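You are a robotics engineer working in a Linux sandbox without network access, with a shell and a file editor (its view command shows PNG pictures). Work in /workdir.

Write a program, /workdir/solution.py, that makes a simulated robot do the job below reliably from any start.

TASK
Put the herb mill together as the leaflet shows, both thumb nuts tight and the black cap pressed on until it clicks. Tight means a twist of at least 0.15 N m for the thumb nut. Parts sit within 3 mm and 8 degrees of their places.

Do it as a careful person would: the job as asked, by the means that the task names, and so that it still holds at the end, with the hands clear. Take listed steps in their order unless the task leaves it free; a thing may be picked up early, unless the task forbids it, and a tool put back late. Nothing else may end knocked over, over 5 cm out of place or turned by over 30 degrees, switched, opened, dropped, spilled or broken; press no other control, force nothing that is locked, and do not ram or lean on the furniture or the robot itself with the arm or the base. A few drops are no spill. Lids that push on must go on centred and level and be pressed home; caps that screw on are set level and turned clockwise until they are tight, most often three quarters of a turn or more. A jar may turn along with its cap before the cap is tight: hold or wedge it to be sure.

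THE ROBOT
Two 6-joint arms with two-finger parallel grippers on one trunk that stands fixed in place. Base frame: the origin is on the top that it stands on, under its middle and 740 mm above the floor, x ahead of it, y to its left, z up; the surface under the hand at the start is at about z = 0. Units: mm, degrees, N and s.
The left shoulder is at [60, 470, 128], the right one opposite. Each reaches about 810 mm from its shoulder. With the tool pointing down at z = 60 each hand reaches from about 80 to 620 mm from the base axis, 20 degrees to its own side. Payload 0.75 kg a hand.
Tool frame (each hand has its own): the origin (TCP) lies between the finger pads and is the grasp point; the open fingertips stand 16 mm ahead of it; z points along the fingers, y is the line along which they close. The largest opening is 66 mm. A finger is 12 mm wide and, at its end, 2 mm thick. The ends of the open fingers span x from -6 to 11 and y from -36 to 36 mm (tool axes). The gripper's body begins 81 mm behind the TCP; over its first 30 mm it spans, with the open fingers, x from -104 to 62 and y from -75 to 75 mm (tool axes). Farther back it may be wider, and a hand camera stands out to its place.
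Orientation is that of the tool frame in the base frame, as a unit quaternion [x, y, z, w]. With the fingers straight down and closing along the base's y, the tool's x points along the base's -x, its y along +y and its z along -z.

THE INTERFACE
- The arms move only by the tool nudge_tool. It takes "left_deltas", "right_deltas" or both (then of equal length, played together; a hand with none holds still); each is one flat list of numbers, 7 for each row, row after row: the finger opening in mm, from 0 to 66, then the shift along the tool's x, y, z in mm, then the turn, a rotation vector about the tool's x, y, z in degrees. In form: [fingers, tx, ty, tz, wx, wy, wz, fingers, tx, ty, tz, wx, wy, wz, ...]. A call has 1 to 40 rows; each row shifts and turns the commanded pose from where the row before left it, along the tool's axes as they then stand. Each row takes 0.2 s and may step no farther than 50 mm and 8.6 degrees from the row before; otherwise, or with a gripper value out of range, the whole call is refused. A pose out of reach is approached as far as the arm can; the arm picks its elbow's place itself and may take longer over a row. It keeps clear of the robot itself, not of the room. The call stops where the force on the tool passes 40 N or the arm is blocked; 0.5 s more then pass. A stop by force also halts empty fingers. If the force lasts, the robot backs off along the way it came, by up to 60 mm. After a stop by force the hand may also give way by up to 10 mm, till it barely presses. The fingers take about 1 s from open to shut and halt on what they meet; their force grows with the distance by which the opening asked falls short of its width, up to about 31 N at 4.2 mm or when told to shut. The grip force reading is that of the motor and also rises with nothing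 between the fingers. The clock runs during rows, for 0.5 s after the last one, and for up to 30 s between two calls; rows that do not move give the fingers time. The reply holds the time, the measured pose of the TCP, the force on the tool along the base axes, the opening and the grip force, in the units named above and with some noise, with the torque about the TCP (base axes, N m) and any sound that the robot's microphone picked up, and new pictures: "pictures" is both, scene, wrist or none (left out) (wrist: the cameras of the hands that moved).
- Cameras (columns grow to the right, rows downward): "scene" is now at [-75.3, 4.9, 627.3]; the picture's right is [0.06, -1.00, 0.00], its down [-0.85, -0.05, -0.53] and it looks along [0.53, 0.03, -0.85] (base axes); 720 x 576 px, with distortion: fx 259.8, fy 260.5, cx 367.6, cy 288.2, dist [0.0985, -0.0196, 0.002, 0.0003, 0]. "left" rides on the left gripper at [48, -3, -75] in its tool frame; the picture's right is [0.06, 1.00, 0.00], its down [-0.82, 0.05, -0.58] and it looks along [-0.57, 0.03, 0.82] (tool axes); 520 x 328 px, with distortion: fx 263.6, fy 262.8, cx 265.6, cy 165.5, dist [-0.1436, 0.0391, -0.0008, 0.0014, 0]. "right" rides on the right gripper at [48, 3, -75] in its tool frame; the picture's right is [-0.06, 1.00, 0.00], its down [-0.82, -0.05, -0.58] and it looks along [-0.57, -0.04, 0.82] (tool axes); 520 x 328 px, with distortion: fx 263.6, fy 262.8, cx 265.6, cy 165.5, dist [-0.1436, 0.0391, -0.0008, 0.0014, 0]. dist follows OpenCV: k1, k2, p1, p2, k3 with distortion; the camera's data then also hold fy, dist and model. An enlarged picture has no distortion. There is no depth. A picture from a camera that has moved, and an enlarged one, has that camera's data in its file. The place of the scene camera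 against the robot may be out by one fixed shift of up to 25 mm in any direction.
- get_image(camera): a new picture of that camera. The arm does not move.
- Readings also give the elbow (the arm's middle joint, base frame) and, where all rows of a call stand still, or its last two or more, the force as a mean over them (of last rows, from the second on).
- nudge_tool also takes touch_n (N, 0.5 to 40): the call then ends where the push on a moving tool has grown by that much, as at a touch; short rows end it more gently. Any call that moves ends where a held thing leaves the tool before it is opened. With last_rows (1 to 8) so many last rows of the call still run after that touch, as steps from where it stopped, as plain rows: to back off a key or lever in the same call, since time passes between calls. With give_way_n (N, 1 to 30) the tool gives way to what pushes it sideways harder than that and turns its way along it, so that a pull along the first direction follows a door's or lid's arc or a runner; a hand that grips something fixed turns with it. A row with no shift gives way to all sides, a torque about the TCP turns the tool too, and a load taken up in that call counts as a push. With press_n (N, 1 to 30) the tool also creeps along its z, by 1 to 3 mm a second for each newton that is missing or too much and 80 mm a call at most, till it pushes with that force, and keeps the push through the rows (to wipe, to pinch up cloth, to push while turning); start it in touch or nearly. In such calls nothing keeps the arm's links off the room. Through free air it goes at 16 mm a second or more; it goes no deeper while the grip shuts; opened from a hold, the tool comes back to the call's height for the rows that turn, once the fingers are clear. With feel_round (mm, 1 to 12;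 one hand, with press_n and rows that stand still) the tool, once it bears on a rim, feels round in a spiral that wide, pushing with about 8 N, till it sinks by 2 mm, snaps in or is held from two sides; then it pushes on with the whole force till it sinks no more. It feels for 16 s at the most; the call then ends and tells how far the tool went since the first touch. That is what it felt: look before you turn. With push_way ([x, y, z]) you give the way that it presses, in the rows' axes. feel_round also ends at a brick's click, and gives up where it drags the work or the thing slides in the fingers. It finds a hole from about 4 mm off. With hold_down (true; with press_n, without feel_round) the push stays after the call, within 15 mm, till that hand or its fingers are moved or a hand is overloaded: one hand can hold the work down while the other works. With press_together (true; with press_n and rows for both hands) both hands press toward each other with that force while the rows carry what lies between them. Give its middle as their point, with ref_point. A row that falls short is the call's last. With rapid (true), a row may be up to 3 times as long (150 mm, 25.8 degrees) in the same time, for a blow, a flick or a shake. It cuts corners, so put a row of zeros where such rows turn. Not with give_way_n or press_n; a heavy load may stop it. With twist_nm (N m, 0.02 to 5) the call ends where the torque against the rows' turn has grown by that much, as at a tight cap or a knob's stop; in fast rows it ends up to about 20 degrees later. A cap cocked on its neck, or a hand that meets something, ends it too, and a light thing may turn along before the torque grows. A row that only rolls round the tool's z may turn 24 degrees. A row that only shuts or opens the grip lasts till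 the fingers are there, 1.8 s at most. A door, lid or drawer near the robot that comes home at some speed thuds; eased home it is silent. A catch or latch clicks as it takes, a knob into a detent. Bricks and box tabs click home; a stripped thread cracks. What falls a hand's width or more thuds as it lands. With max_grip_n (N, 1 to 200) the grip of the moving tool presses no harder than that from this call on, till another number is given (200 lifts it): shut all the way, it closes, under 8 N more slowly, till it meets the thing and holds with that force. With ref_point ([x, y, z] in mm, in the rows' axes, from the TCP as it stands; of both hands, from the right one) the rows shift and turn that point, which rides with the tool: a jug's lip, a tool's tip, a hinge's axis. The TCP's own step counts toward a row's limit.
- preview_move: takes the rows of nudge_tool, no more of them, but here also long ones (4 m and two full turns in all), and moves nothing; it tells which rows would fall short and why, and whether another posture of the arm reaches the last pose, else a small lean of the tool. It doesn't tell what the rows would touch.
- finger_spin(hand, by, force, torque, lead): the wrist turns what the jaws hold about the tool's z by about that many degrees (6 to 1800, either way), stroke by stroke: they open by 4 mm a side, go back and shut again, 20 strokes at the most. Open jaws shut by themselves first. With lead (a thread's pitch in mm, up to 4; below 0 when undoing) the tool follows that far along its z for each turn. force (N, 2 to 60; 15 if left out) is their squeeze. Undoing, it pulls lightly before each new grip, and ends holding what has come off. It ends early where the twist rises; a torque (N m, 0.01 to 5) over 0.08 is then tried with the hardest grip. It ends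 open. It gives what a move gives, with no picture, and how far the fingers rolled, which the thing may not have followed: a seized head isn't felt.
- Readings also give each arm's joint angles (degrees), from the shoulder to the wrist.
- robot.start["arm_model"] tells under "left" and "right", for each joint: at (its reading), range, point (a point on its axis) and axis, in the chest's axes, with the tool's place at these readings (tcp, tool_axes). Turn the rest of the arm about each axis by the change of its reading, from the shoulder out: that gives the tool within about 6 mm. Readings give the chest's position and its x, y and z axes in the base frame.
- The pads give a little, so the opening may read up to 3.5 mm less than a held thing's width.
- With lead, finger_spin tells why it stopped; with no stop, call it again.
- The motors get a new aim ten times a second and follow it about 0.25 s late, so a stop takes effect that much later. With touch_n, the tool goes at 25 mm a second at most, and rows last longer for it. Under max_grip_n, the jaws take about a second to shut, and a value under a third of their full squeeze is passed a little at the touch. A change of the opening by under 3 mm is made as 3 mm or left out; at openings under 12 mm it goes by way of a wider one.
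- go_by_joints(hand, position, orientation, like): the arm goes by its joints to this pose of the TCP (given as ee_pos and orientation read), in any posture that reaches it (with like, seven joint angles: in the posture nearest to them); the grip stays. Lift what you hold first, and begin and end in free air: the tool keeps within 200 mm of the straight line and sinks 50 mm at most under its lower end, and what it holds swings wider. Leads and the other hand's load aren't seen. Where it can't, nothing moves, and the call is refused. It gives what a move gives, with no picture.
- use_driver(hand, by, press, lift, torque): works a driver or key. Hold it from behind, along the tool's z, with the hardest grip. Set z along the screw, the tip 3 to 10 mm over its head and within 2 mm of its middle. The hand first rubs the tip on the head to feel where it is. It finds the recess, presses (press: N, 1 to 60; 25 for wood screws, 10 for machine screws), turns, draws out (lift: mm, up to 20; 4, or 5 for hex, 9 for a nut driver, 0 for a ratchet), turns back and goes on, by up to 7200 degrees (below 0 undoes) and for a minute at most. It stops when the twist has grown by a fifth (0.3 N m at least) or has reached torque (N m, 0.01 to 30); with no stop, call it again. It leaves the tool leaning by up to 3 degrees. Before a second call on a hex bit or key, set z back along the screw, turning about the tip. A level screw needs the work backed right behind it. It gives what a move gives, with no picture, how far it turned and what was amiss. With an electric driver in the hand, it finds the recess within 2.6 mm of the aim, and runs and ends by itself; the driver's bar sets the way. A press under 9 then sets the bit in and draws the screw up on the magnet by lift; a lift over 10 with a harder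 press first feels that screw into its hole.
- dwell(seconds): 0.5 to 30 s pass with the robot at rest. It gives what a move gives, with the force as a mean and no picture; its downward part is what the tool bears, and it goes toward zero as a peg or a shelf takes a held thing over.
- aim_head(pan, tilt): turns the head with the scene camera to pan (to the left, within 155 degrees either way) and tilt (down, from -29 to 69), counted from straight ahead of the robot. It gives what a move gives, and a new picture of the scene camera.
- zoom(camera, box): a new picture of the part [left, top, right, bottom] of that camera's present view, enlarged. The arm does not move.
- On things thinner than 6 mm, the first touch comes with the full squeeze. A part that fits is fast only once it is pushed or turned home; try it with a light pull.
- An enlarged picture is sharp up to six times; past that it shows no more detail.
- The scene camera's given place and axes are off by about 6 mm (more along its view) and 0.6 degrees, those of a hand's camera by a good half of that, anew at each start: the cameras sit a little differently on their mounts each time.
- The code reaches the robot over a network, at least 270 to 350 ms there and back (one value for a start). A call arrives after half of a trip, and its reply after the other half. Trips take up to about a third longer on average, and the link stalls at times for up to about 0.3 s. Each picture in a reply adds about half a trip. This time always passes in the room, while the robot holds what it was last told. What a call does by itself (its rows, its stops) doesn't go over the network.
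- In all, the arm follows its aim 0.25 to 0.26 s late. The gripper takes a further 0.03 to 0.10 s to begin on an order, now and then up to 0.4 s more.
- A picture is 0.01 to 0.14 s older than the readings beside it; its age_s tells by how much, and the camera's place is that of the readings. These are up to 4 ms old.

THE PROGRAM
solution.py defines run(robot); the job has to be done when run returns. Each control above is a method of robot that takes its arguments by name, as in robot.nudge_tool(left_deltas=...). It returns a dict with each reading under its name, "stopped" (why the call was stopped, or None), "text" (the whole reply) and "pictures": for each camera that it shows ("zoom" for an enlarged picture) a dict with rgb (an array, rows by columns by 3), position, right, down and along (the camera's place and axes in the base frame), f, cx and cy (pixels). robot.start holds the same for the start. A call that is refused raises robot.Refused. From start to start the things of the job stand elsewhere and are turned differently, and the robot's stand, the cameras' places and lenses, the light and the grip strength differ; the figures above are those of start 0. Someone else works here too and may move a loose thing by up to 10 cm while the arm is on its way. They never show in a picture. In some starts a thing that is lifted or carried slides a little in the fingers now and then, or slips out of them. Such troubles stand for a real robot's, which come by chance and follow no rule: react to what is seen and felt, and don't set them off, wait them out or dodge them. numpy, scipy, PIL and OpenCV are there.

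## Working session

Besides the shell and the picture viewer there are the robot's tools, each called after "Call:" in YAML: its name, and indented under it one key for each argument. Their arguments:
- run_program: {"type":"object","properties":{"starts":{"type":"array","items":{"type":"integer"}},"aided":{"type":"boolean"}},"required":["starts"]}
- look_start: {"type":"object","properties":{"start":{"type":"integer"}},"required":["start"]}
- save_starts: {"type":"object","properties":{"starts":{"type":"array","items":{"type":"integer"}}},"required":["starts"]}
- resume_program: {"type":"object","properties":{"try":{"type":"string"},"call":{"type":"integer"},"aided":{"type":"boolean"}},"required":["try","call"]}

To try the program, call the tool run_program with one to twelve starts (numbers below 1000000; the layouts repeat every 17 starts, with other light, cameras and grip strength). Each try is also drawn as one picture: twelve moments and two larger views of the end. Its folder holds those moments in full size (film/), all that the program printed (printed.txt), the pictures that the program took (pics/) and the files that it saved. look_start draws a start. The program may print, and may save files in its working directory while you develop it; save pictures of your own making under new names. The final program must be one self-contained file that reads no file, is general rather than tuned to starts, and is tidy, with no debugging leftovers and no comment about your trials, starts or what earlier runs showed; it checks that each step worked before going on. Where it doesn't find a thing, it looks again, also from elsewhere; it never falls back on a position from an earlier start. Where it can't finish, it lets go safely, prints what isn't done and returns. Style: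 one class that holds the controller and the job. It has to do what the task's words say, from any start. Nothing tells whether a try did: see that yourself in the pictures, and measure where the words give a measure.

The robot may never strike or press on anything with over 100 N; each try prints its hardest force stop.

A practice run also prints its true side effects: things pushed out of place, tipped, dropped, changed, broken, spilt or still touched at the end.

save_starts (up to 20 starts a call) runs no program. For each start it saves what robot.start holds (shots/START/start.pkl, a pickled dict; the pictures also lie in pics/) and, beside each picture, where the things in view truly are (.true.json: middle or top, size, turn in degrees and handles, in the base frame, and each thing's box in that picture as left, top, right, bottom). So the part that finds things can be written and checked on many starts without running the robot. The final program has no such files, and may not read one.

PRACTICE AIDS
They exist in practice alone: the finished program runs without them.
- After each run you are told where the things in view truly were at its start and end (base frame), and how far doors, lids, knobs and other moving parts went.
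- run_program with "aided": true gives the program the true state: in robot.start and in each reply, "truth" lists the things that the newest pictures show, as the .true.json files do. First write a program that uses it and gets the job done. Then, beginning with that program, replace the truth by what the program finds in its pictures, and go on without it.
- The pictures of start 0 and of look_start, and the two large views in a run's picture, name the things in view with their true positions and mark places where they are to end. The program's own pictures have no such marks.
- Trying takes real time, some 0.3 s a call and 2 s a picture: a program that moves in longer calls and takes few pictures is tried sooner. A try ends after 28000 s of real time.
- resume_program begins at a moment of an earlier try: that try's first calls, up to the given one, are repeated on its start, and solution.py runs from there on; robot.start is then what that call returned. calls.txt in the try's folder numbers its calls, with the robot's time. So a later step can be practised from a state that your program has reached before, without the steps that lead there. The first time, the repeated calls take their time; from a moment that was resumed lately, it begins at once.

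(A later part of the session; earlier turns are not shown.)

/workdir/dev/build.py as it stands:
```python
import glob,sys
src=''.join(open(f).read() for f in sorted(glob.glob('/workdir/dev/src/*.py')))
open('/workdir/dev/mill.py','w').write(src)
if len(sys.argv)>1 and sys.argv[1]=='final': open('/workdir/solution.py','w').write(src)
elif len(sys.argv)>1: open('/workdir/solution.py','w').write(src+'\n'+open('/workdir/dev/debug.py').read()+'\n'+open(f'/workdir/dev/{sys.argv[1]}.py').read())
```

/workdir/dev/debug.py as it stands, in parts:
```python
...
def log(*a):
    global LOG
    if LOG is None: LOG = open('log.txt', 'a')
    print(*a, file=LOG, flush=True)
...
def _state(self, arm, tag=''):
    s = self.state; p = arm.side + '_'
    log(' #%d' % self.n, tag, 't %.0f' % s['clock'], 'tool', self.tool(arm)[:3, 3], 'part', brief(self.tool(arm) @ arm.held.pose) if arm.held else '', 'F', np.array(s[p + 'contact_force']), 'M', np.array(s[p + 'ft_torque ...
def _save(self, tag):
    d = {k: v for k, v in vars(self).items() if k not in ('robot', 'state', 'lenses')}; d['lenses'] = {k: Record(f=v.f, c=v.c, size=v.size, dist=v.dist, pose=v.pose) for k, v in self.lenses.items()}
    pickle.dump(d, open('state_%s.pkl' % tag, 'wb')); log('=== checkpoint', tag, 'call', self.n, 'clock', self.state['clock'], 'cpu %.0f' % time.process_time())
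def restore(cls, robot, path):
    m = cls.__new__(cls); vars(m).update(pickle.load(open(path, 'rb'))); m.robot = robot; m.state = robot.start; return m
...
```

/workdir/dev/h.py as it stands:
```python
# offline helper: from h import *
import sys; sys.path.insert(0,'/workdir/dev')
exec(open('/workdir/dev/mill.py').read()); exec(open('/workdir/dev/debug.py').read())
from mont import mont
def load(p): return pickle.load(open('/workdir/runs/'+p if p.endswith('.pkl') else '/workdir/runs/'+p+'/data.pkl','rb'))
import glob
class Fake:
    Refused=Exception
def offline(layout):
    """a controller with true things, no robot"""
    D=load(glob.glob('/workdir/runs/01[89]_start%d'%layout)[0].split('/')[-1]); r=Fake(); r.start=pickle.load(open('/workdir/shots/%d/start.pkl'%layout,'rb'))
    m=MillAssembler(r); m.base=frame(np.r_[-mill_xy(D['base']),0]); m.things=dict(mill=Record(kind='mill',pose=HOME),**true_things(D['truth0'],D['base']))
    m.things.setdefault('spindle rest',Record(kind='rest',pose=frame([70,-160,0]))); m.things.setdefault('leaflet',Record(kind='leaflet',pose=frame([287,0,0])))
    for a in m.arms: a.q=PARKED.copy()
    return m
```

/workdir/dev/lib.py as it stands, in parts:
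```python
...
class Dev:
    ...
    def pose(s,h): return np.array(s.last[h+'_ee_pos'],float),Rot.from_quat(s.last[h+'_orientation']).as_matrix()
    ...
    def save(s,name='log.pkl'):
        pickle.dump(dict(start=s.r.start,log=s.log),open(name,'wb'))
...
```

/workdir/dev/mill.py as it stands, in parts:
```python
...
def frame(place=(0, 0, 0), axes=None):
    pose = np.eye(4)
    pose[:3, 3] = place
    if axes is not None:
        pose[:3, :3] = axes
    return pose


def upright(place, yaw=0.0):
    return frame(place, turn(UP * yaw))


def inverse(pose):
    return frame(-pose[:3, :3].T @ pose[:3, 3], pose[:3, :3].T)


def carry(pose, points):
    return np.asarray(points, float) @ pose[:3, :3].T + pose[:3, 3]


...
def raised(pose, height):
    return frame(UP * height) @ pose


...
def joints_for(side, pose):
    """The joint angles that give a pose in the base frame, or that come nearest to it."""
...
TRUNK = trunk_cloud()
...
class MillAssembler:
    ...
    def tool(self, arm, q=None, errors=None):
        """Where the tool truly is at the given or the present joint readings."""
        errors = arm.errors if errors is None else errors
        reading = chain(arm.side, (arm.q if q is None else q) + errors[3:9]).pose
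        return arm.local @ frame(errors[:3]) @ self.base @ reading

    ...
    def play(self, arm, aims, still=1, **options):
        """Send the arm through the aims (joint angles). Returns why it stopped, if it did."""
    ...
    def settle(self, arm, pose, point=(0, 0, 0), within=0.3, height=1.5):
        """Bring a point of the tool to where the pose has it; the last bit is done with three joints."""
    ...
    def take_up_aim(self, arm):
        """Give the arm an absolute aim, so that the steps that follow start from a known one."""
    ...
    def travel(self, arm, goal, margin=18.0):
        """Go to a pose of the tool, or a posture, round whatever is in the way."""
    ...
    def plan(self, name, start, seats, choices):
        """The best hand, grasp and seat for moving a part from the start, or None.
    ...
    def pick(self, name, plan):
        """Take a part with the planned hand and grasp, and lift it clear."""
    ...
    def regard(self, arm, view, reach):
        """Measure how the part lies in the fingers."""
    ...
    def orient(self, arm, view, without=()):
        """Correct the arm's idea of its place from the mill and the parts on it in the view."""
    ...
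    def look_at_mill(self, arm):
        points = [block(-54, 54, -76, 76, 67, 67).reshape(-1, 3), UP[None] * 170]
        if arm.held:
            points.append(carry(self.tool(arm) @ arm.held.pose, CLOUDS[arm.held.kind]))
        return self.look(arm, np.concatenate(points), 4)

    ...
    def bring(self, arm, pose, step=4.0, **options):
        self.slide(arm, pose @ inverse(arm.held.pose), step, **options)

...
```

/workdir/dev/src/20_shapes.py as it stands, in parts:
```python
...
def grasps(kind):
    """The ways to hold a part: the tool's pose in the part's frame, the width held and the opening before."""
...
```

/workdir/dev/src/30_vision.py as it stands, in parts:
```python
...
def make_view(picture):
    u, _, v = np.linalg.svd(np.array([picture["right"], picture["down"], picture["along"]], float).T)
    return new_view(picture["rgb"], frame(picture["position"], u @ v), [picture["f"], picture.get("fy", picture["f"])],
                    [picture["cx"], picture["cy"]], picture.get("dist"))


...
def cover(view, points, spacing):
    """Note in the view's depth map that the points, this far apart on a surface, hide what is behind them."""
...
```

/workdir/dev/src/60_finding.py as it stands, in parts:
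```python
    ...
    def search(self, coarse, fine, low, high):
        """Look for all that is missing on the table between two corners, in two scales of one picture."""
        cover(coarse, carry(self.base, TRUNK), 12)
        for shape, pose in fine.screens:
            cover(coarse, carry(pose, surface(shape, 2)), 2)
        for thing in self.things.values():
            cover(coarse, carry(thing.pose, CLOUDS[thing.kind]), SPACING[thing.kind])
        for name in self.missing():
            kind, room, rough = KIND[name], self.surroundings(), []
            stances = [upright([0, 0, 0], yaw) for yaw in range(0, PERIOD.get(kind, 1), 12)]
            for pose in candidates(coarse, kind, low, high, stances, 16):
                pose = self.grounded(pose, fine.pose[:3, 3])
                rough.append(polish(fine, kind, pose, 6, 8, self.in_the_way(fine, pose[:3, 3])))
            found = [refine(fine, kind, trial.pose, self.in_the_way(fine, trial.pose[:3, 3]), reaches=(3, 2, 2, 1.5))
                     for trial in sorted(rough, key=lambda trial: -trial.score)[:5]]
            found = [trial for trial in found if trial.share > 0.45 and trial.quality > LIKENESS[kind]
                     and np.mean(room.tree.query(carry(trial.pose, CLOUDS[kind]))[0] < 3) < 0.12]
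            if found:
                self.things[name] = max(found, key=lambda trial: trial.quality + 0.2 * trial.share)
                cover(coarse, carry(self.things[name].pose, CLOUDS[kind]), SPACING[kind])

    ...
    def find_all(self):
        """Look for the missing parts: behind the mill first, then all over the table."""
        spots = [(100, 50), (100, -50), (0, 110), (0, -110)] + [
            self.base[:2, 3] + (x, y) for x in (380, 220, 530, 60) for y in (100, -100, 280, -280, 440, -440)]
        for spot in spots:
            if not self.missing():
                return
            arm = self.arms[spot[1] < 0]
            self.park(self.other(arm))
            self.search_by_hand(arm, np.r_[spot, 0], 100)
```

View /workdir/m.png

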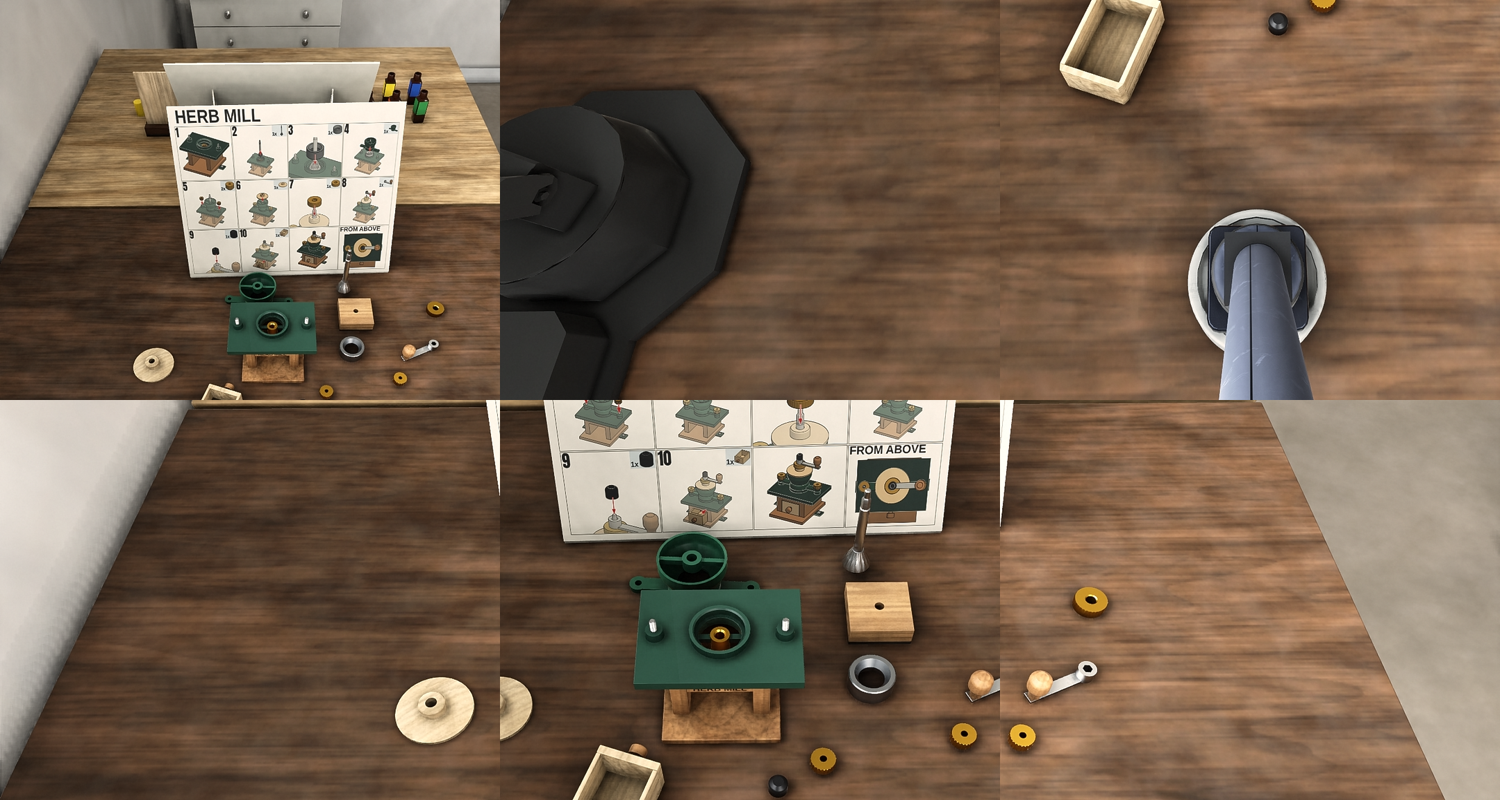

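```bash
cd /workdir/dev; python3 -c "
from h import *
import json
def V(run,n):
    d=json.load(open('/workdir/runs/%s/pics/%03d_zoom.json'%(run,n))); d['rgb']=np.array(Image.open('/workdir/runs/%s/pics/%03d_zoom.png'%(run,n)).convert('RGB')); return make_view(d)
v=V('021_start3',13)
def ray(v,u,w,z):
    r=v.pose[:3,:3]@np.r_[(np.array([u,w])-v.c)/v.f,1]; return v.pose[:3,3]+r*(z-v.pose[2,3])/r[2]
s=720/500
for p in ((1257,210),(1188,280),(1326,280),(1257,245),(1232,260),(1283,260),(1220,398),(1312,398),(1208,330),(1312,330),(1215,225)):
    print(p,[ray(v,(p[0]-1000)*s,p[1]*s,z).round() for z in (0,100,300)])
v=V('021_start3',11)
for p in ((748,160),(695,92),(722,270),(688,170),(620,110),(585,91),(635,340)):
    print(p,[ray(v,(p[0]-500)*s,p[1]*s,z).round() for z in (0,50)])
"; python3 -c "
from PIL import Image
Image.open('/workdir/runs/021_start3/pics/007_scene.png').resize((1080,864)).save('/workdir/m.png')"
```

```text
(1257, 210) [array([63., -6.,  0.]), array([ 41.,  -5., 100.]), array([ -5.,  -3., 300.])]
(1188, 280) [array([11., 47.,  0.]), array([ -3.,  39., 100.]), array([-32.,  24., 300.])]
(1326, 280) [array([ 11., -58.,   0.]), array([ -3., -49., 100.]), array([-32., -30., 300.])]
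(1257, 245) [array([36., -6.,  0.]), array([ 18.,  -5., 100.]), array([-19.,  -3., 300.])]
(1232, 260) [array([25., 13.,  0.]), array([  9.,  11., 100.]), array([-24.,   7., 300.])]
(1283, 260) [array([ 25., -26.,   0.]), array([  9., -22., 100.]), array([-24., -14., 300.])]
(1220, 398) [array([-68.,  21.,   0.]), array([-69.,  18., 100.]), array([-73.,  11., 300.])]
(1312, 398) [array([-68., -44.,   0.]), array([-70., -37., 100.]), array([-73., -23., 300.])]
(1208, 330) [array([-24.,  31.,   0.]), array([-32.,  26., 100.]), array([-50.,  16., 300.])]
(1312, 330) [array([-24., -46.,   0.]), array([-33., -39., 100.]), array([-50., -24., 300.])]
(1215, 225) [array([52., 27.,  0.]), array([ 31.,  23., 100.]), array([-11.,  14., 300.])]
(748, 160) [array([105., 361.,   0.]), array([ 90., 332.,  50.])]
(695, 92) [array([163., 421.,   0.]), array([143., 388.,  50.])]
(722, 270) [array([ 22., 357.,   0.]), array([ 14., 328.,  50.])]
(688, 170) [array([ 97., 406.,   0.]), array([ 83., 374.,  50.])]
(620, 110) [array([147., 478.,   0.]), array([129., 440.,  50.])]
(585, 91) [array([164., 514.,   0.]), array([144., 473.,  50.])]
(635, 340) [array([-26., 405.,   0.]), array([-30., 372.,  50.])]
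```

View /workdir/m.png

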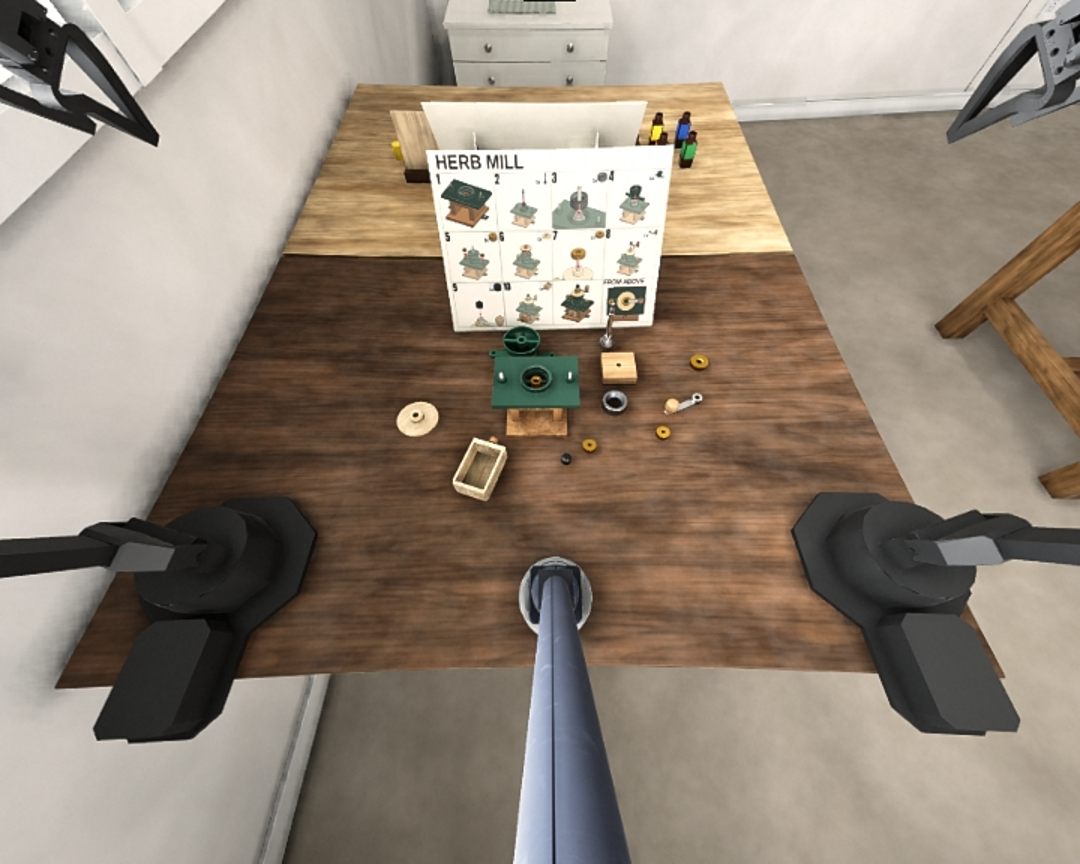

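```bash
cd /workdir/dev; python3 - <<'E'
p='src/60_finding.py'; s=open(p).read()
s=s.replace("cover(coarse, carry(self.base, TRUNK), 12)","cover(coarse, carry(self.base, TRUNK[TRUNK[:, 2] < 170]), 12)")
s=s.replace("self.arms[spot[1] < 0]","self.arms[int(spot[1] < 0)]")
open(p,'w').write(s)
E
python3 build.py x4
```

```text
(no output)
```

Call:
run_program:
  starts: [0,3]
  aided: true

```text
start 0: the program ran to its end; ended at 158 s after 66 calls; force stops 0; side effects: none; picture: runs/022_start0/film.png
truly, at the start (base frame, mm): mill box middle [183.0, 183.0, 19.0], turned 138.0 degrees; burr spindle middle [199.0, 79.0, 58.0], turned 59.0 degrees; burr ring middle [225.0, -64.0, 10.0], turned 167.0 degrees; mill hopper middle [428.0, 297.0, 24.0], turned 131.0 degrees; hopper lid middle [269.0, 396.0, 8.0], turned 68.0 degrees; setting collar middle [192.0, -374.0, 5.0], turned 9.0 degrees; crank handle middle [208.0, -218.0, 17.0], turned 106.0 degrees; thumb nut middle [453.0, -339.0, 7.0], turned -11.0 degrees; thumb nut middle [442.0, -225.0, 7.0], turned -4.0 degrees; spindle cap middle [443.0, -42.0, 8.0], turned 48.0 degrees; spindle rest middle [420.0, -130.0, 11.0], turned -90.0 degrees; leaflet middle [627.0, 25.0, 133.0], turned -91.0 degrees
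truly, at the end (base frame, mm): mill box middle [183.0, 183.0, 19.0], turned 138.0 degrees; burr spindle middle [232.0, -1.0, 10.0], turned -164.0 degrees; burr ring middle [225.0, -64.0, 10.0], turned 167.0 degrees; mill hopper middle [428.0, 297.0, 24.0], turned 131.0 degrees; hopper lid middle [269.0, 396.0, 8.0], turned 68.0 degrees; setting collar middle [192.0, -374.0, 5.0], turned 9.0 degrees; crank handle middle [208.0, -218.0, 17.0], turned 106.0 degrees; thumb nut middle [453.0, -339.0, 7.0], turned -11.0 degrees; thumb nut middle [442.0, -225.0, 7.0], turned -4.0 degrees; spindle cap middle [443.0, -42.0, 8.0], turned 48.0 degrees; spindle rest middle [420.0, -130.0, 11.0], turned -90.0 degrees; leaflet middle [627.0, 25.0, 133.0], turned -91.0 degrees
EXC

start 3: the program ran to its end; ended at 224 s after 110 calls; force stops 0; side effects: hm burr is still touched; picture: runs/022_start3/film.png
truly, at the start (base frame, mm): mill box middle [208.0, 121.0, 19.0], turned 71.0 degrees; burr spindle middle [486.0, -112.0, 58.0], turned 164.0 degrees; burr ring middle [338.0, -116.0, 10.0], turned -105.0 degrees; mill hopper middle [463.0, 61.0, 24.0], turned 86.0 degrees; hopper lid middle [312.0, 251.0, 8.0], turned 37.0 degrees; setting collar middle [436.0, -292.0, 5.0], turned 113.0 degrees; crank handle middle [336.0, -243.0, 17.0], turned 114.0 degrees; thumb nut middle [273.0, -197.0, 7.0], turned 85.0 degrees; thumb nut middle [248.0, -64.0, 7.0], turned -82.0 degrees; spindle cap middle [224.0, -22.0, 8.0], turned 61.0 degrees; spindle rest middle [420.0, -130.0, 11.0], turned -90.0 degrees; leaflet middle [631.0, -1.0, 133.0], turned -88.0 degrees
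truly, at the end (base frame, mm): mill box middle [208.0, 121.0, 19.0], turned 71.0 degrees; burr spindle middle [350.0, 30.0, 111.0], turned 149.0 degrees; burr ring middle [350.0, 29.0, 84.0], turned -164.0 degrees; mill hopper middle [463.0, 61.0, 24.0], turned 86.0 degrees; hopper lid middle [312.0, 251.0, 8.0], turned 37.0 degrees; setting collar middle [436.0, -292.0, 5.0], turned 113.0 degrees; crank handle middle [336.0, -243.0, 17.0], turned 114.0 degrees; thumb nut middle [273.0, -197.0, 7.0], turned 85.0 degrees; thumb nut middle [248.0, -64.0, 7.0], turned -82.0 degrees; spindle cap middle [224.0, -22.0, 8.0], turned 61.0 degrees; spindle rest middle [420.0, -130.0, 11.0], turned -90.0 degrees; leaflet middle [631.0, -1.0, 133.0], turned -88.0 degrees
EXC
```

```bash
cd /workdir/runs; cat 022_start0/log.txt | cut -c1-330; echo -------; cat 022_start3/log.txt | cut -c1-330; ls 022_start0 022_start3
```

```text
missing ['cap'] {'leaflet': ([277.0, -4.0], np.float64(1.0)), 'hopper': ([77.0, 267.0], np.float64(0.82)), 'box': ([-168.0, 153.0], np.float64(0.84)), 'lid': ([-82.0, 365.0], np.float64(0.81)), 'spindle rest': ([69.0, -160.0], np.float64(0.94)), 'crank': ([-134.0, -277.0], np.float64(0.9)), 'ring': ([-125.0, -93.0], np.float64(0
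left [10.81 13.23 -0.42 -0.44 -0.24  0.52  0.55  0.24 -3.01  3.01 -1.49 -2.89 -0.2   0.06 -0.15]
right [ 7.95  9.93 -0.84 -0.19  0.07 -0.3   1.08  0.14 -2.84  1.38  0.51 -8.1   0.29  0.05  0.09]
missing []
=== checkpoint ready call 55 clock 130.3 cpu 28
PLAN spindle left 0.41492877071329404 [array([  59.85,   17.61,  101.6 ,   26.49,   63.24, -100.45]), array([ 54.03,  20.97,  85.39,  10.4 ,  51.11, -23.57])]
 #59 inspect spindle q 0.89/1.00 [-151.94   48.68    0.36] tilt 0.2 yaw -0.0 sd [0.4  0.34 0.64 0.31 0.42 0.01]
 #61 inspect spindle q 0.89/1.00 [-152.19   48.81    0.06] tilt 0.4 yaw -0.0 sd [0.31 0.29 0.33 0.3  0.4  0.01]
 #65 regard spindle q 0.87/1.00 [-154.94   51.57   21.63] tilt 1.2 yaw 0.4 sd [0.34 0.36 0.15 0.41 0.88 0.68]
 #65 lifted t 153 tool [-154.78   51.14   86.02] part [-154.94   51.57   21.63] tilt 1.2 yaw 0.4 F [ 0.6 -1.1 -3.7] M [-0.04 -0.06 -0.01] w 9.0 lag [ 0.   -1.49 -1.33 -0.03  0.36  0.05]
   in hand [-0.14  0.32 -1.71 -0.26 -0.76  0.41]
   truth {'spindle': '[-153.   51.   21.] yaw 59 tilt 1'}
  #66 nudge_tool stopped in row 13 (left hand): the held thing left the tool; the commanded pose is now the measured one
Traceback (most recent call last):
  File "solution.py", line 1430, in run
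    put(m,'spindle',52.7,[15.1]); put(m,'ring',67.4,[100,7]); put(m,'hopper',75.3,[92,56.4,12.7],(90,270))
    ~~~^^^^^^^^^^^^^^^^^^^^^^^^^
  File "solution.py", line 1398, in put
    m.travel(arm,raised(seat,gates[0]+14)@inverse(arm.held.pose),12)
    ~~~~~~~~^^^^^^^^^^^^^^^^^^^^^^^^^^^^^^^^^^^^^^^^^^^^^^^^^^^^^^^^
  File "solution.py", line 940, in travel
    self.follow(arm, path, still=0)
    ~~~~~~~~~~~^^^^^^^^^^^^^^^^^^^^
  File "solution.py", line 810, in follow
    raise Trouble(f"the {arm.side} arm was stopped: {stopped}")
<run_path>.Trouble: the left arm was stopped: stopped in row 13 (left hand): the held thing left the tool; the commanded pose is now the measured one

-------
missing [] {'leaflet': ([280.0, -30.0], np.float64(0.98)), 'hopper': ([112.0, 30.0], np.float64(0.86)), 'box': ([-142.0, 91.0], np.float64(0.88)), 'lid': ([-38.0, 221.0], np.float64(0.88)), 'spindle rest': ([69.0, -160.0], np.float64(0.97)), 'crank': ([-3.0, -301.0], np.float64(0.91)), 'ring': ([-12.0, -146.0], np.float64(0.88))
left [ 3.56 -0.71 -1.42 -1.02 -0.24 -0.    2.5  -0.19  2.13 -0.66  0.53 -0.13 -0.08  0.11  0.51]
right [ 7.42 -7.93 -1.58  0.31  0.18 -0.24  1.07 -0.21 -0.06  1.64 -0.93 -6.38  0.15  0.07  0.09]
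missing []
=== checkpoint ready call 48 clock 114.7 cpu 26
PLAN spindle right 0.7777466554834007 [array([ 35.  ,  32.29,  77.06,  17.94,  53.68, -49.1 ]), array([59.98, 30.58, 69.59, -1.02, 56.11, -0.07])]
 #51 inspect spindle q 0.80/1.00 [ 135.73 -141.94   -0.69] tilt 0.2 yaw 0.0 sd [0.31 0.46 0.64 0.47 0.25 0.01]
 #53 inspect spindle q 0.75/1.00 [ 136.12 -141.62   -0.98] tilt 0.4 yaw -0.0 sd [0.25 0.35 0.37 0.47 0.21 0.01]
 #59 regard spindle q 0.75/0.99 [ 133.16 -143.27   20.58] tilt 0.4 yaw 0.4 sd [0.4  0.49 0.14 0.44 0.91 0.74]
 #59 lifted t 134 tool [ 132.95 -144.67   86.33] part [ 133.16 -143.27   20.58] tilt 0.4 yaw 0.4 F [ 0.6  0.5 -4.6] M [ 0.05 -0.04  0.06] w 8.8 lag [ 0.22 -2.27 -1.22 -0.29 -0.24  0.9 ]
   in hand [-1.91 -0.46  0.56  0.4  -0.7   0.36]
   truth {'spindle': '[ 134. -143.   21.] yaw 165 tilt 1'}
 #61 orient q 0.86 [ 0.9  -0.08 -0.28  0.04  0.07  0.05] sd [0.78 0.68 0.76 0.28 0.29 0.26]
 #61 regard spindle q 0.79/1.00 [ 0.13 -3.   80.47] tilt 0.4 yaw -15.1 sd [0.39 0.48 0.15 0.42 0.92 0.73]
   truth {'spindle': '[ 1. -2. 81.] yaw 149 tilt 1'}
 #62 at gate t 142 tool [ -0.73  -0.68 135.95] part [-0.24  0.03 70.32] tilt 0.1 yaw -15.2 F [-0.3  1.1  0.9] M [-0.11  0.06  0.08] w 8.8 lag [ 0.36 -0.52 -0.34  0.19 -0.27  0.  ]
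 #63 orient q 0.84 [-0.1  -0.15  0.03  0.02  0.01  0.09] sd [0.7  0.62 0.71 0.27 0.28 0.26]
 #63 regard spindle q 0.77/0.99 [-0.63 -1.07 69.44] tilt 0.8 yaw -15.1 sd [0.44 0.53 0.14 0.46 0.91 0.81]
   truth {'spindle': '[ 0.  0. 70.] yaw 149 tilt 1'}
 #69 settled t 150 tool [ -0.66  -0.25 137.  ] part [-0.03  0.47 71.06] tilt 0.5 yaw -15.1 F [ 1.   2.3 -1.7] M [ 0.06 -0.06 -0.01] w 8.8 lag [ 0.08 -1.56 -0.41  0.16 -0.16  0.09]
 #70 sunk t 153 tool [ -2.07  -0.58 131.34] part [-1.11  1.2  65.43] tilt 0.5 yaw -14.9 F [ 4.4  7.2 -0.5] M [-0.06  0.06  0.03] w 8.8 lag [ 0.08 -1.99 -0.53 -0.26 -0.13  0.03]
 #71 seated t 155 tool [ -0.7   -0.51 118.53] part [ 0.63  1.68 52.64] tilt 0.9 yaw -15.1 F [0.8 0.3 6.9] M [-0.18  0.14  0.02] w 8.8 lag [ 0.13 -0.02 -0.85 -0.15  0.52  0.4 ]
 #72 orient q 0.85 [ 0.16 -0.21 -0.27 -0.   -0.07  0.09] sd [0.57 0.52 0.62 0.26 0.25 0.27]
 #72 regard spindle q 0.77/0.99 [ 0.35  0.29 50.85] tilt 1.4 yaw -15.1 sd [0.41 0.46 0.16 0.49 0.9  0.79]
 #72 seen t 155 tool [ -0.62  -1.23 117.76] part [ 0.35  0.29 50.85] tilt 1.4 yaw -15.1 F [0.8 0.3 6.9] M [-0.18  0.14  0.02] w 8.8 lag [ 0.16  0.01 -1.   -0.17  0.55  0.38]
   truth {'spindle': '[ 1.  0. 53.] yaw 149 tilt 0'}
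 #76 orient q 0.86 [-0.18  0.08 -0.49  0.16 -0.   -0.01] sd [0.6  0.53 0.66 0.2  0.21 0.19]
 #76 check spindle q 0.84/1.00 [ 0.17  0.   53.02] tilt 1.1 yaw -15.0 sd [0.26 0.32 0.8  0.55 0.35 0.01]
   truth {'spindle': '[ 0.  0. 53.] yaw 149 tilt 0'}
=== checkpoint spindle call 76 clock 161.8 cpu 28
PLAN ring right 1.9469206279117315 [array([  37.94,   29.37,   93.36,   33.83,   66.44, -113.8 ]), array([ 56.59,  27.35,  82.55,  13.57,  40.8 , -26.88])]
 #79 inspect ring q 0.92/1.00 [ -12.36 -146.81   -0.78] tilt 0.0 yaw 0.0 sd [0.24 0.24 0.25 0.25 0.24 0.01]
 #81 inspect ring q 0.94/1.00 [ -12.41 -146.9    -0.73] tilt 0.1 yaw 0.0 sd [0.14 0.14 0.12 0.15 0.15 0.01]
 #85 regard ring q 0.79/1.00 [ -16.04 -148.34   23.57] tilt 0.5 yaw 0.1 sd [0.13 0.23 0.08 0.51 0.77 0.15]
 #85 lifted t 182 tool [ -10.02 -154.58   46.88] part [ -16.04 -148.34   23.57] tilt 0.5 yaw 0.1 F [ 1.3  1.2 -3.3] M [ 0.07 -0.08  0.02] w 44.9 lag [ 0.34 -1.97 -1.21  0.09  0.19  0.64]
   in hand [-2.84 -0.29 -0.4   0.5  -0.22  0.08]
   truth {'ring': '[ -15. -148.   24.] yaw -104 tilt 0'}
 #87 orient q 0.89 [ 0.1  -0.82 -0.25  0.19 -0.04 -0.12] sd [1.1  0.86 0.9  0.27 0.28 0.22]
 #87 regard ring q 0.84/1.00 [ -0.13  -1.37 176.33] tilt 0.3 yaw -60.2 sd [0.21 0.37 0.11 0.57 0.83 0.23]
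   truth {'spindle': '[ 0.  0. 53.] yaw 149 tilt 0', 'ring': '[  0.  -1. 176.] yaw -165 tilt 1'}
 #87 spindle spindle q 0.82/0.53 [ 0.15  0.01 53.06] tilt 1.0 yaw -15.0 sd [0.25 0.29 0.29 0.3  0.23 0.01]
   tip [ -0.26  -1.91 168.04]
 #88 at gate t 192 tool [ -2.68  -7.05 191.58] part [ -0.35   1.33 168.06] tilt 0.2 yaw -59.8 F [0.5 3.5 0. ] M [-0.16  0.04 -0.05] w 44.9 lag [-0.07 -0.81 -0.67  0.15 -0.04 -0.16]
 #89 orient q 0.90 [-0.32 -0.6  -0.41  0.14 -0.02 -0.03] sd [1.01 0.78 0.82 0.26 0.28 0.21]
 #89 regard ring q 0.81/1.00 [ -0.34   0.21 167.11] tilt 0.4 yaw -59.9 sd [0.23 0.41 0.11 0.57 0.83 0.24]
   truth {'spindle': '[ 0.  0. 53.] yaw 149 tilt 0', 'ring': '[  0.   1. 168.] yaw -164 tilt 1'}
 #89 spindle spindle q 0.88/0.54 [ 0.18  0.05 53.07] tilt 1.2 yaw -15.0 sd [0.22 0.27 0.29 0.31 0.22 0.01]
   tip [ -0.43  -2.34 168.05]
 #93 settled t 198 tool [ -2.69  -9.16 194.76] part [ -0.2   -0.39 170.97] tilt 0.2 yaw -60.1 F [-2.  -2.  -0.4] M [ 0.08  0.01 -0.01] w 44.9 lag [ 0.02 -0.5  -0.98 -0.09 -0.26 -0.  ]
 #94 sunk t 200 tool [ -2.53  -8.23 187.17] part [ -0.12   0.55 163.37] tilt 0.2 yaw -59.8 F [1.  0.5 1.5] M [-0.09  0.05 -0.01] w 44.9 lag [ 0.01 -0.49 -0.61 -0.01 -0.26  0.03]
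 #95 at gate t 206 tool [ -2.88  -8.66 102.86] part [-0.38  0.13 79.08] tilt 0.4 yaw -59.8 F [-0.5  0.9  0.8] M [-0.09  0.02 -0.01] w 44.9 lag [-0.05 -0.25 -0.86  0.15 -0.05  0.01]
 #96 orient q 0.80 [ 0.99  1.01 -0.1  -0.18  0.11  0.25] sd [0.4  0.38 0.49 0.28 0.19 0.22]
 #96 regard ring q 0.78/1.00 [ 0.4   0.15 77.59] tilt 0.2 yaw -59.6 sd [0.34 0.67 0.2  0.77 0.9  0.54]
   truth {'spindle': '[ 0.  0. 53.] yaw 149 tilt 0', 'ring': '[ 0. -1. 79.] yaw -164 tilt 1'}
 #96 spindle spindle q 0.54/0.66 [ 0.25  0.03 52.92] tilt 1.2 yaw -15.0 sd [0.26 0.27 0.18 0.74 0.32 0.01]
   tip [ -0.72  -2.22 167.89]
 #97 sunk t 209 tool [-2.36 -8.01 97.46] part [ 0.37  1.35 73.36] tilt 0.7 yaw -59.8 F [1.4 1.9 1.8] M [-0.12  0.    0.01] w 44.9 lag [ 0.26 -0.19 -0.65 -0.16  0.    0.56]
 #99 at gate t 211 tool [-2.9  -8.7  98.13] part [-0.15  0.46 73.97] tilt 0.3 yaw -60.1 F [ 0.2  2.6 -2.3] M [ 0.11 -0.03  0.01] w 44.9 lag [-0.15 -1.39 -1.79  0.1   0.81  0.09]
 #100 orient q 0.86 [-0.03 -0.01  0.35 -0.18 -0.05  0.03] sd [0.35 0.27 0.41 0.21 0.18 0.2 ]
 #100 regard ring q 0.78/1.00 [-0.09 -1.   73.78] tilt 0.3 yaw -60.1 sd [0.37 0.67 0.2  0.75 0.91 0.54]
   truth {'spindle': '[ 0.  0. 53.] yaw 149 tilt 0', 'ring': '[ 0. -2. 75.] yaw -165 tilt 1'}
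 #100 spindle spindle q 0.63/0.64 [ 0.23  0.02 52.9 ] tilt 1.1 yaw -15.0 sd [0.26 0.29 0.21 0.75 0.3  0.01]
   tip [ -1.03  -1.85 167.87]
 #101 sunk t 213 tool [-3.09 -7.65 97.26] part [-0.25  1.72 73.17] tilt 0.7 yaw -59.9 F [0.2 0.8 1.6] M [-0.16  0.06 -0.03] w 44.9 lag [-0.47 -0.17 -0.71  0.35  0.15 -0.34]
 #103 at gate t 216 tool [ -3.53 -10.42 102.07] part [-0.72 -1.19 77.92] tilt 0.5 yaw -59.8 F [ 1.   1.4 -3.6] M [ 0.05 -0.02  0.01] w 44.9 lag [-0.37 -1.55 -2.03  0.11  0.5   0.38]
 #104 orient q 0.86 [ 0.06 -0.    0.08 -0.07  0.05 -0.04] sd [0.34 0.31 0.43 0.24 0.17 0.2 ]
 #104 regard ring q 0.78/1.00 [-0.62 -2.05 77.18] tilt 0.3 yaw -59.9 sd [0.35 0.67 0.2  0.76 0.91 0.53]
   truth {'spindle': '[ 0.  0. 53.] yaw 149 tilt 0', 'ring': '[-1. -4. 78.] yaw -164 tilt 1'}
 #104 spindle spindle q 0.57/0.66 [ 0.26  0.01 52.84] tilt 0.9 yaw -15.0 sd [0.26 0.29 0.18 0.77 0.3  0.01]
   tip [ -0.85  -1.53 167.82]
 #105 sunk t 218 tool [-3.1  -9.22 98.23] part [-0.27  0.37 74.02] tilt 0.7 yaw -60.0 F [-1.9 -4.7  1.6] M [-0.15  0.06  0.02] w 44.9 lag [ 0.24  0.1  -1.58 -0.01  0.14  0.07]
 #107 at gate t 221 tool [-3.78 -9.49 99.2 ] part [-0.96 -0.23 74.87] tilt 0.4 yaw -59.9 F [-0.7 -3.5 -2.2] M [ 0.07 -0.05  0.02] w 44.9 lag [ 0.06 -0.52 -1.69  0.37  0.36 -0.04]
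 #108 orient q 0.85 [-0.04  0.02  0.17  0.    0.   -0.05] sd [0.34 0.28 0.4  0.21 0.17 0.2 ]
 #108 regard ring q 0.80/1.00 [-1.09 -2.71 74.73] tilt 3.4 yaw -60.0 sd [0.35 0.65 0.2  0.76 0.88 0.55]
   truth {'spindle': '[ 0.  0. 53.] yaw 149 tilt 0', 'ring': '[-1. -3. 74.] yaw -164 tilt 4'}
 #108 spindle spindle q 0.61/0.67 [ 0.28 -0.01 52.83] tilt 1.0 yaw -15.0 sd [0.25 0.29 0.18 0.73 0.3  0.01]
   tip [ -1.06  -1.41 167.82]
 #109 sunk t 224 tool [-2.74 -8.58 96.99] part [ 0.3   1.15 73.58] tilt 0.9 yaw -60.0 F [3.6 5.2 0.1] M [-0.08  0.01  0.01] w 44.9 lag [-0.41 -1.49 -1.02  0.25  0.52 -0.21]
FAILED gate 7
PLAN hopper left 1.5019281194593437 [array([ 39.57,  39.36,  67.62,  19.88,  61.  , 114.22]), array([ 51.81,  22.56,  81.33,  14.9 ,  58.61, 132.26])]
Traceback (most recent call last):
  File "solution.py", line 1430, in run
    put(m,'spindle',52.7,[15.1]); put(m,'ring',67.4,[100,7]); put(m,'hopper',75.3,[92,56.4,12.7],(90,270))
                                                              ~~~^^^^^^^^^^^^^^^^^^^^^^^^^^^^^^^^^^^^^^^^^
  File "solution.py", line 1397, in put
    m.pick(name,p); m.tell(arm,'lifted'); log('   in hand',difference(arm.held.pose,inverse(p.grasp.pose))); m.truth(name)
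    ~~~~~~^^^^^^^^
  File "solution.py", line 1252, in pick
    self.park(self.other(arm))
    ~~~~~~~~~^^^^^^^^^^^^^^^^^
  File "solution.py", line 944, in park
    self.travel(arm, PARKED.copy())
    ~~~~~~~~~~~^^^^^^^^^^^^^^^^^^^^
  File "solution.py", line 937, in travel
    for start, end in self.route(arm, goal, margin):
                      ~~~~~~~~~~^^^^^^^^^^^^^^^^^^^
  File "solution.py", line 926, in route
    raise Trouble(f"no clear way for the {arm.side} arm")
<run_path>.Trouble: no clear way for the right arm

022_start0:
calls.txt
film
film.png
log.txt
o0059_inspect.jpg
o0061_inspect.jpg
o0065_regard.jpg
pics
printed.txt
solution.py
state_ready.pkl

022_start3:
calls.txt
film
film.png
log.txt
o0051_inspect.jpg
o0053_inspect.jpg
o0059_regard.jpg
o0061_orient.jpg
o0061_regard.jpg
o0063_orient.jpg
o0063_regard.jpg
o0072_orient.jpg
o0072_regard.jpg
o0076_check.jpg
o0076_orient.jpg
o0079_inspect.jpg
o0081_inspect.jpg
o0085_regard.jpg
o0087_orient.jpg
o0087_regard.jpg
o0087_spindle.jpg
o0089_orient.jpg
o0089_regard.jpg
o0089_spindle.jpg
o0096_orient.jpg
o0096_regard.jpg
o0096_spindle.jpg
o0100_orient.jpg
o0100_regard.jpg
o0100_spindle.jpg
o0104_orient.jpg
o0104_regard.jpg
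o0104_spindle.jpg
o0108_orient.jpg
o0108_regard.jpg
o0108_spindle.jpg
pics
printed.txt
solution.py
state_ready.pkl
state_spindle.pkl
```

View /workdir/runs/022_start0/film.png

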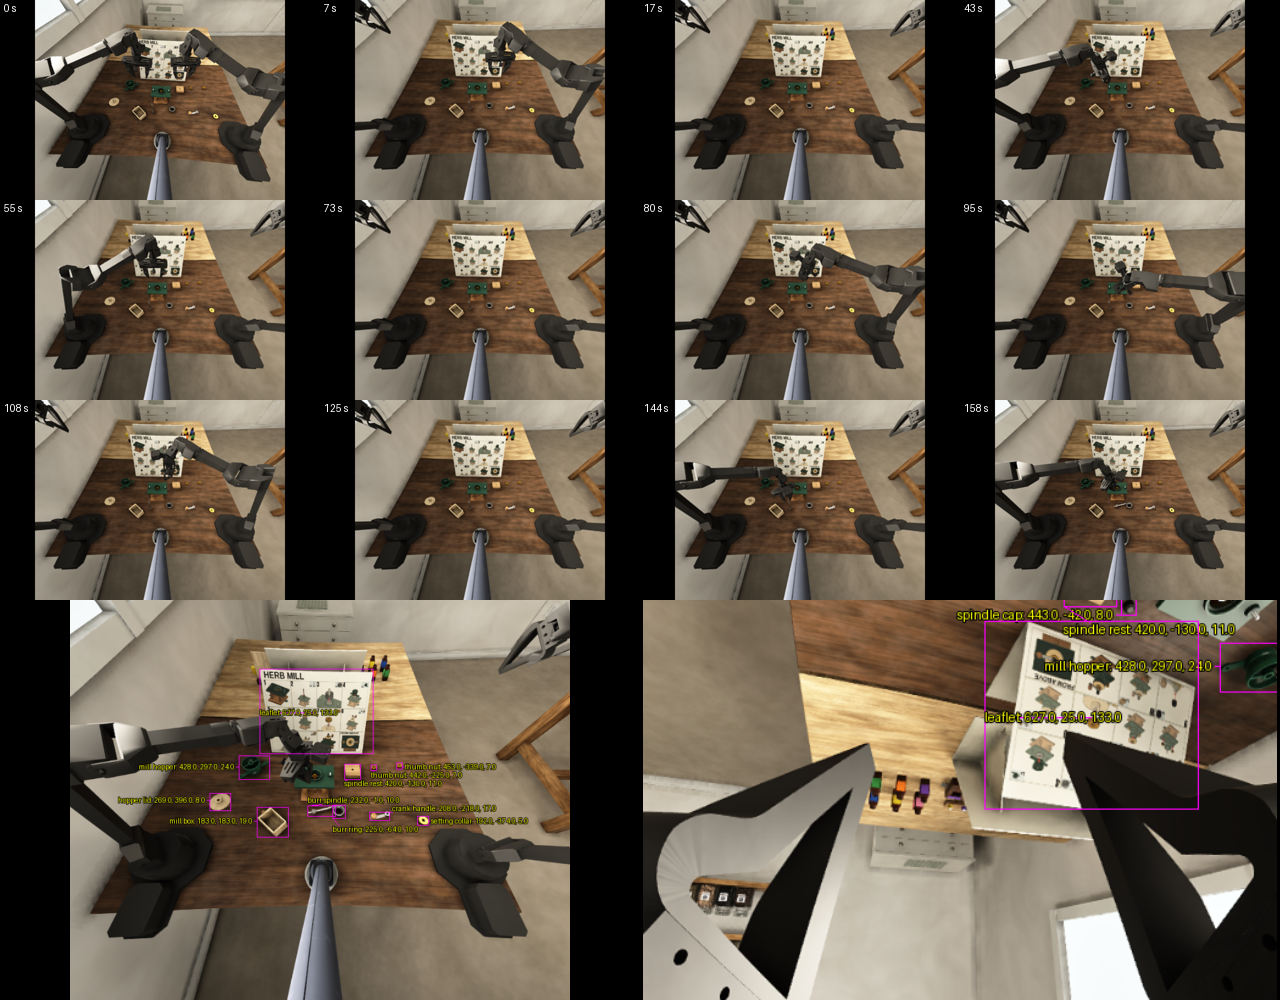

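```bash
cd /workdir/dev; python3 - <<'E'
p='debug.py'; s=open(p).read()
s=s.replace("""'lag', joints_for(arm.side, arm.aim) - arm.q)""","""'lag', joints_for(arm.side, arm.aim) - arm.q)
    self.save(str(self.n), True)""")
s=s.replace("def _save(self, tag):","def _save(self, tag, quiet=False):").replace("""'wb')); log('=== checkpoint'""","""'wb'))
    if not quiet: log('=== checkpoint'""")
open(p,'w').write(s)
E
cat > x5.py <<'E'
def round_seats(z,entry,yaws,xy=(0,0),sw=0):
    return [Record(pose=upright([*xy,z],y),passes=[upright([*xy,z+entry+12],y)]+[upright([*xy,z],y+s) for s in (-sw,sw) if s],cost=0) for y in yaws]
def see(m,arm,name,tag):
    v=m.look_at_mill(arm); m.orient(arm,v,['spindle']); m.regard(arm,v,0); m.tell(arm,tag); m.truth(name)
def run(robot):
    m=restore(Debug,robot,'/workdir/runs/022_start3/state_spindle.pkl'); name='ring'
    try:
        p=m.plan(name,m.things[name].pose,round_seats(67.4,100,range(0,360,15)),grasps(name)); arm=p.arm; seat=p.seat.pose
        m.pick(name,p); m.travel(arm,raised(seat,114)@inverse(arm.held.pose),12)
        see(m,arm,name,'above'); m.bring(arm,raised(seat,12)); m.tell(arm,'gate'); see(m,arm,name,'gate')
        for off,press in (((0,2.5),5),((2.5,0),5),((-2,-2),8)):
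            m.bring(arm,frame([*off,0])@raised(seat,11),free=False); m.settle(arm,frame([*off,0])@raised(seat,9)@inverse(arm.held.pose),arm.held.pose[:3,3],0.6,1.5); m.tell(arm,'settled')
            m.play(arm,[],still=3,press_n=press,feel_round=4,push_way=(-m.tool(arm)[2,:3]).tolist()); m.tell(arm,'felt')
            see(m,arm,name,'after')
            m.take_up_aim(arm); m.tell(arm,'aimed')
    except Exception: log(traceback.format_exc()); print('EXC')
E
python3 build.py x5
```

```text
(no output)
```

Call:
resume_program:
  try: "022_start3"
  call: 76
  aided: true

```text
start 3: the program ran to its end; ended at 269 s after 40 calls; force stops 0; side effects: hm burr is still touched; picture: runs/023_start3/film.png
truly, at the start (base frame, mm): mill box middle [208.0, 121.0, 19.0], turned 71.0 degrees; burr spindle middle [486.0, -112.0, 58.0], turned 164.0 degrees; burr ring middle [338.0, -116.0, 10.0], turned -105.0 degrees; mill hopper middle [463.0, 61.0, 24.0], turned 86.0 degrees; hopper lid middle [312.0, 251.0, 8.0], turned 37.0 degrees; setting collar middle [436.0, -292.0, 5.0], turned 113.0 degrees; crank handle middle [336.0, -243.0, 17.0], turned 114.0 degrees; thumb nut middle [273.0, -197.0, 7.0], turned 85.0 degrees; thumb nut middle [248.0, -64.0, 7.0], turned -82.0 degrees; spindle cap middle [224.0, -22.0, 8.0], turned 61.0 degrees; spindle rest middle [420.0, -130.0, 11.0], turned -90.0 degrees; leaflet middle [631.0, -1.0, 133.0], turned -88.0 degrees
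truly, at the end (base frame, mm): mill box middle [208.0, 121.0, 19.0], turned 71.0 degrees; burr spindle middle [350.0, 30.0, 111.0], turned 146.0 degrees; burr ring middle [350.0, 29.0, 79.0], turned -162.0 degrees; mill hopper middle [463.0, 61.0, 24.0], turned 86.0 degrees; hopper lid middle [312.0, 251.0, 8.0], turned 37.0 degrees; setting collar middle [436.0, -292.0, 5.0], turned 113.0 degrees; crank handle middle [336.0, -243.0, 17.0], turned 114.0 degrees; thumb nut middle [273.0, -197.0, 7.0], turned 85.0 degrees; thumb nut middle [248.0, -64.0, 7.0], turned -82.0 degrees; spindle cap middle [224.0, -22.0, 8.0], turned 61.0 degrees; spindle rest middle [420.0, -130.0, 11.0], turned -90.0 degrees; leaflet middle [631.0, -1.0, 133.0], turned -88.0 degrees
```

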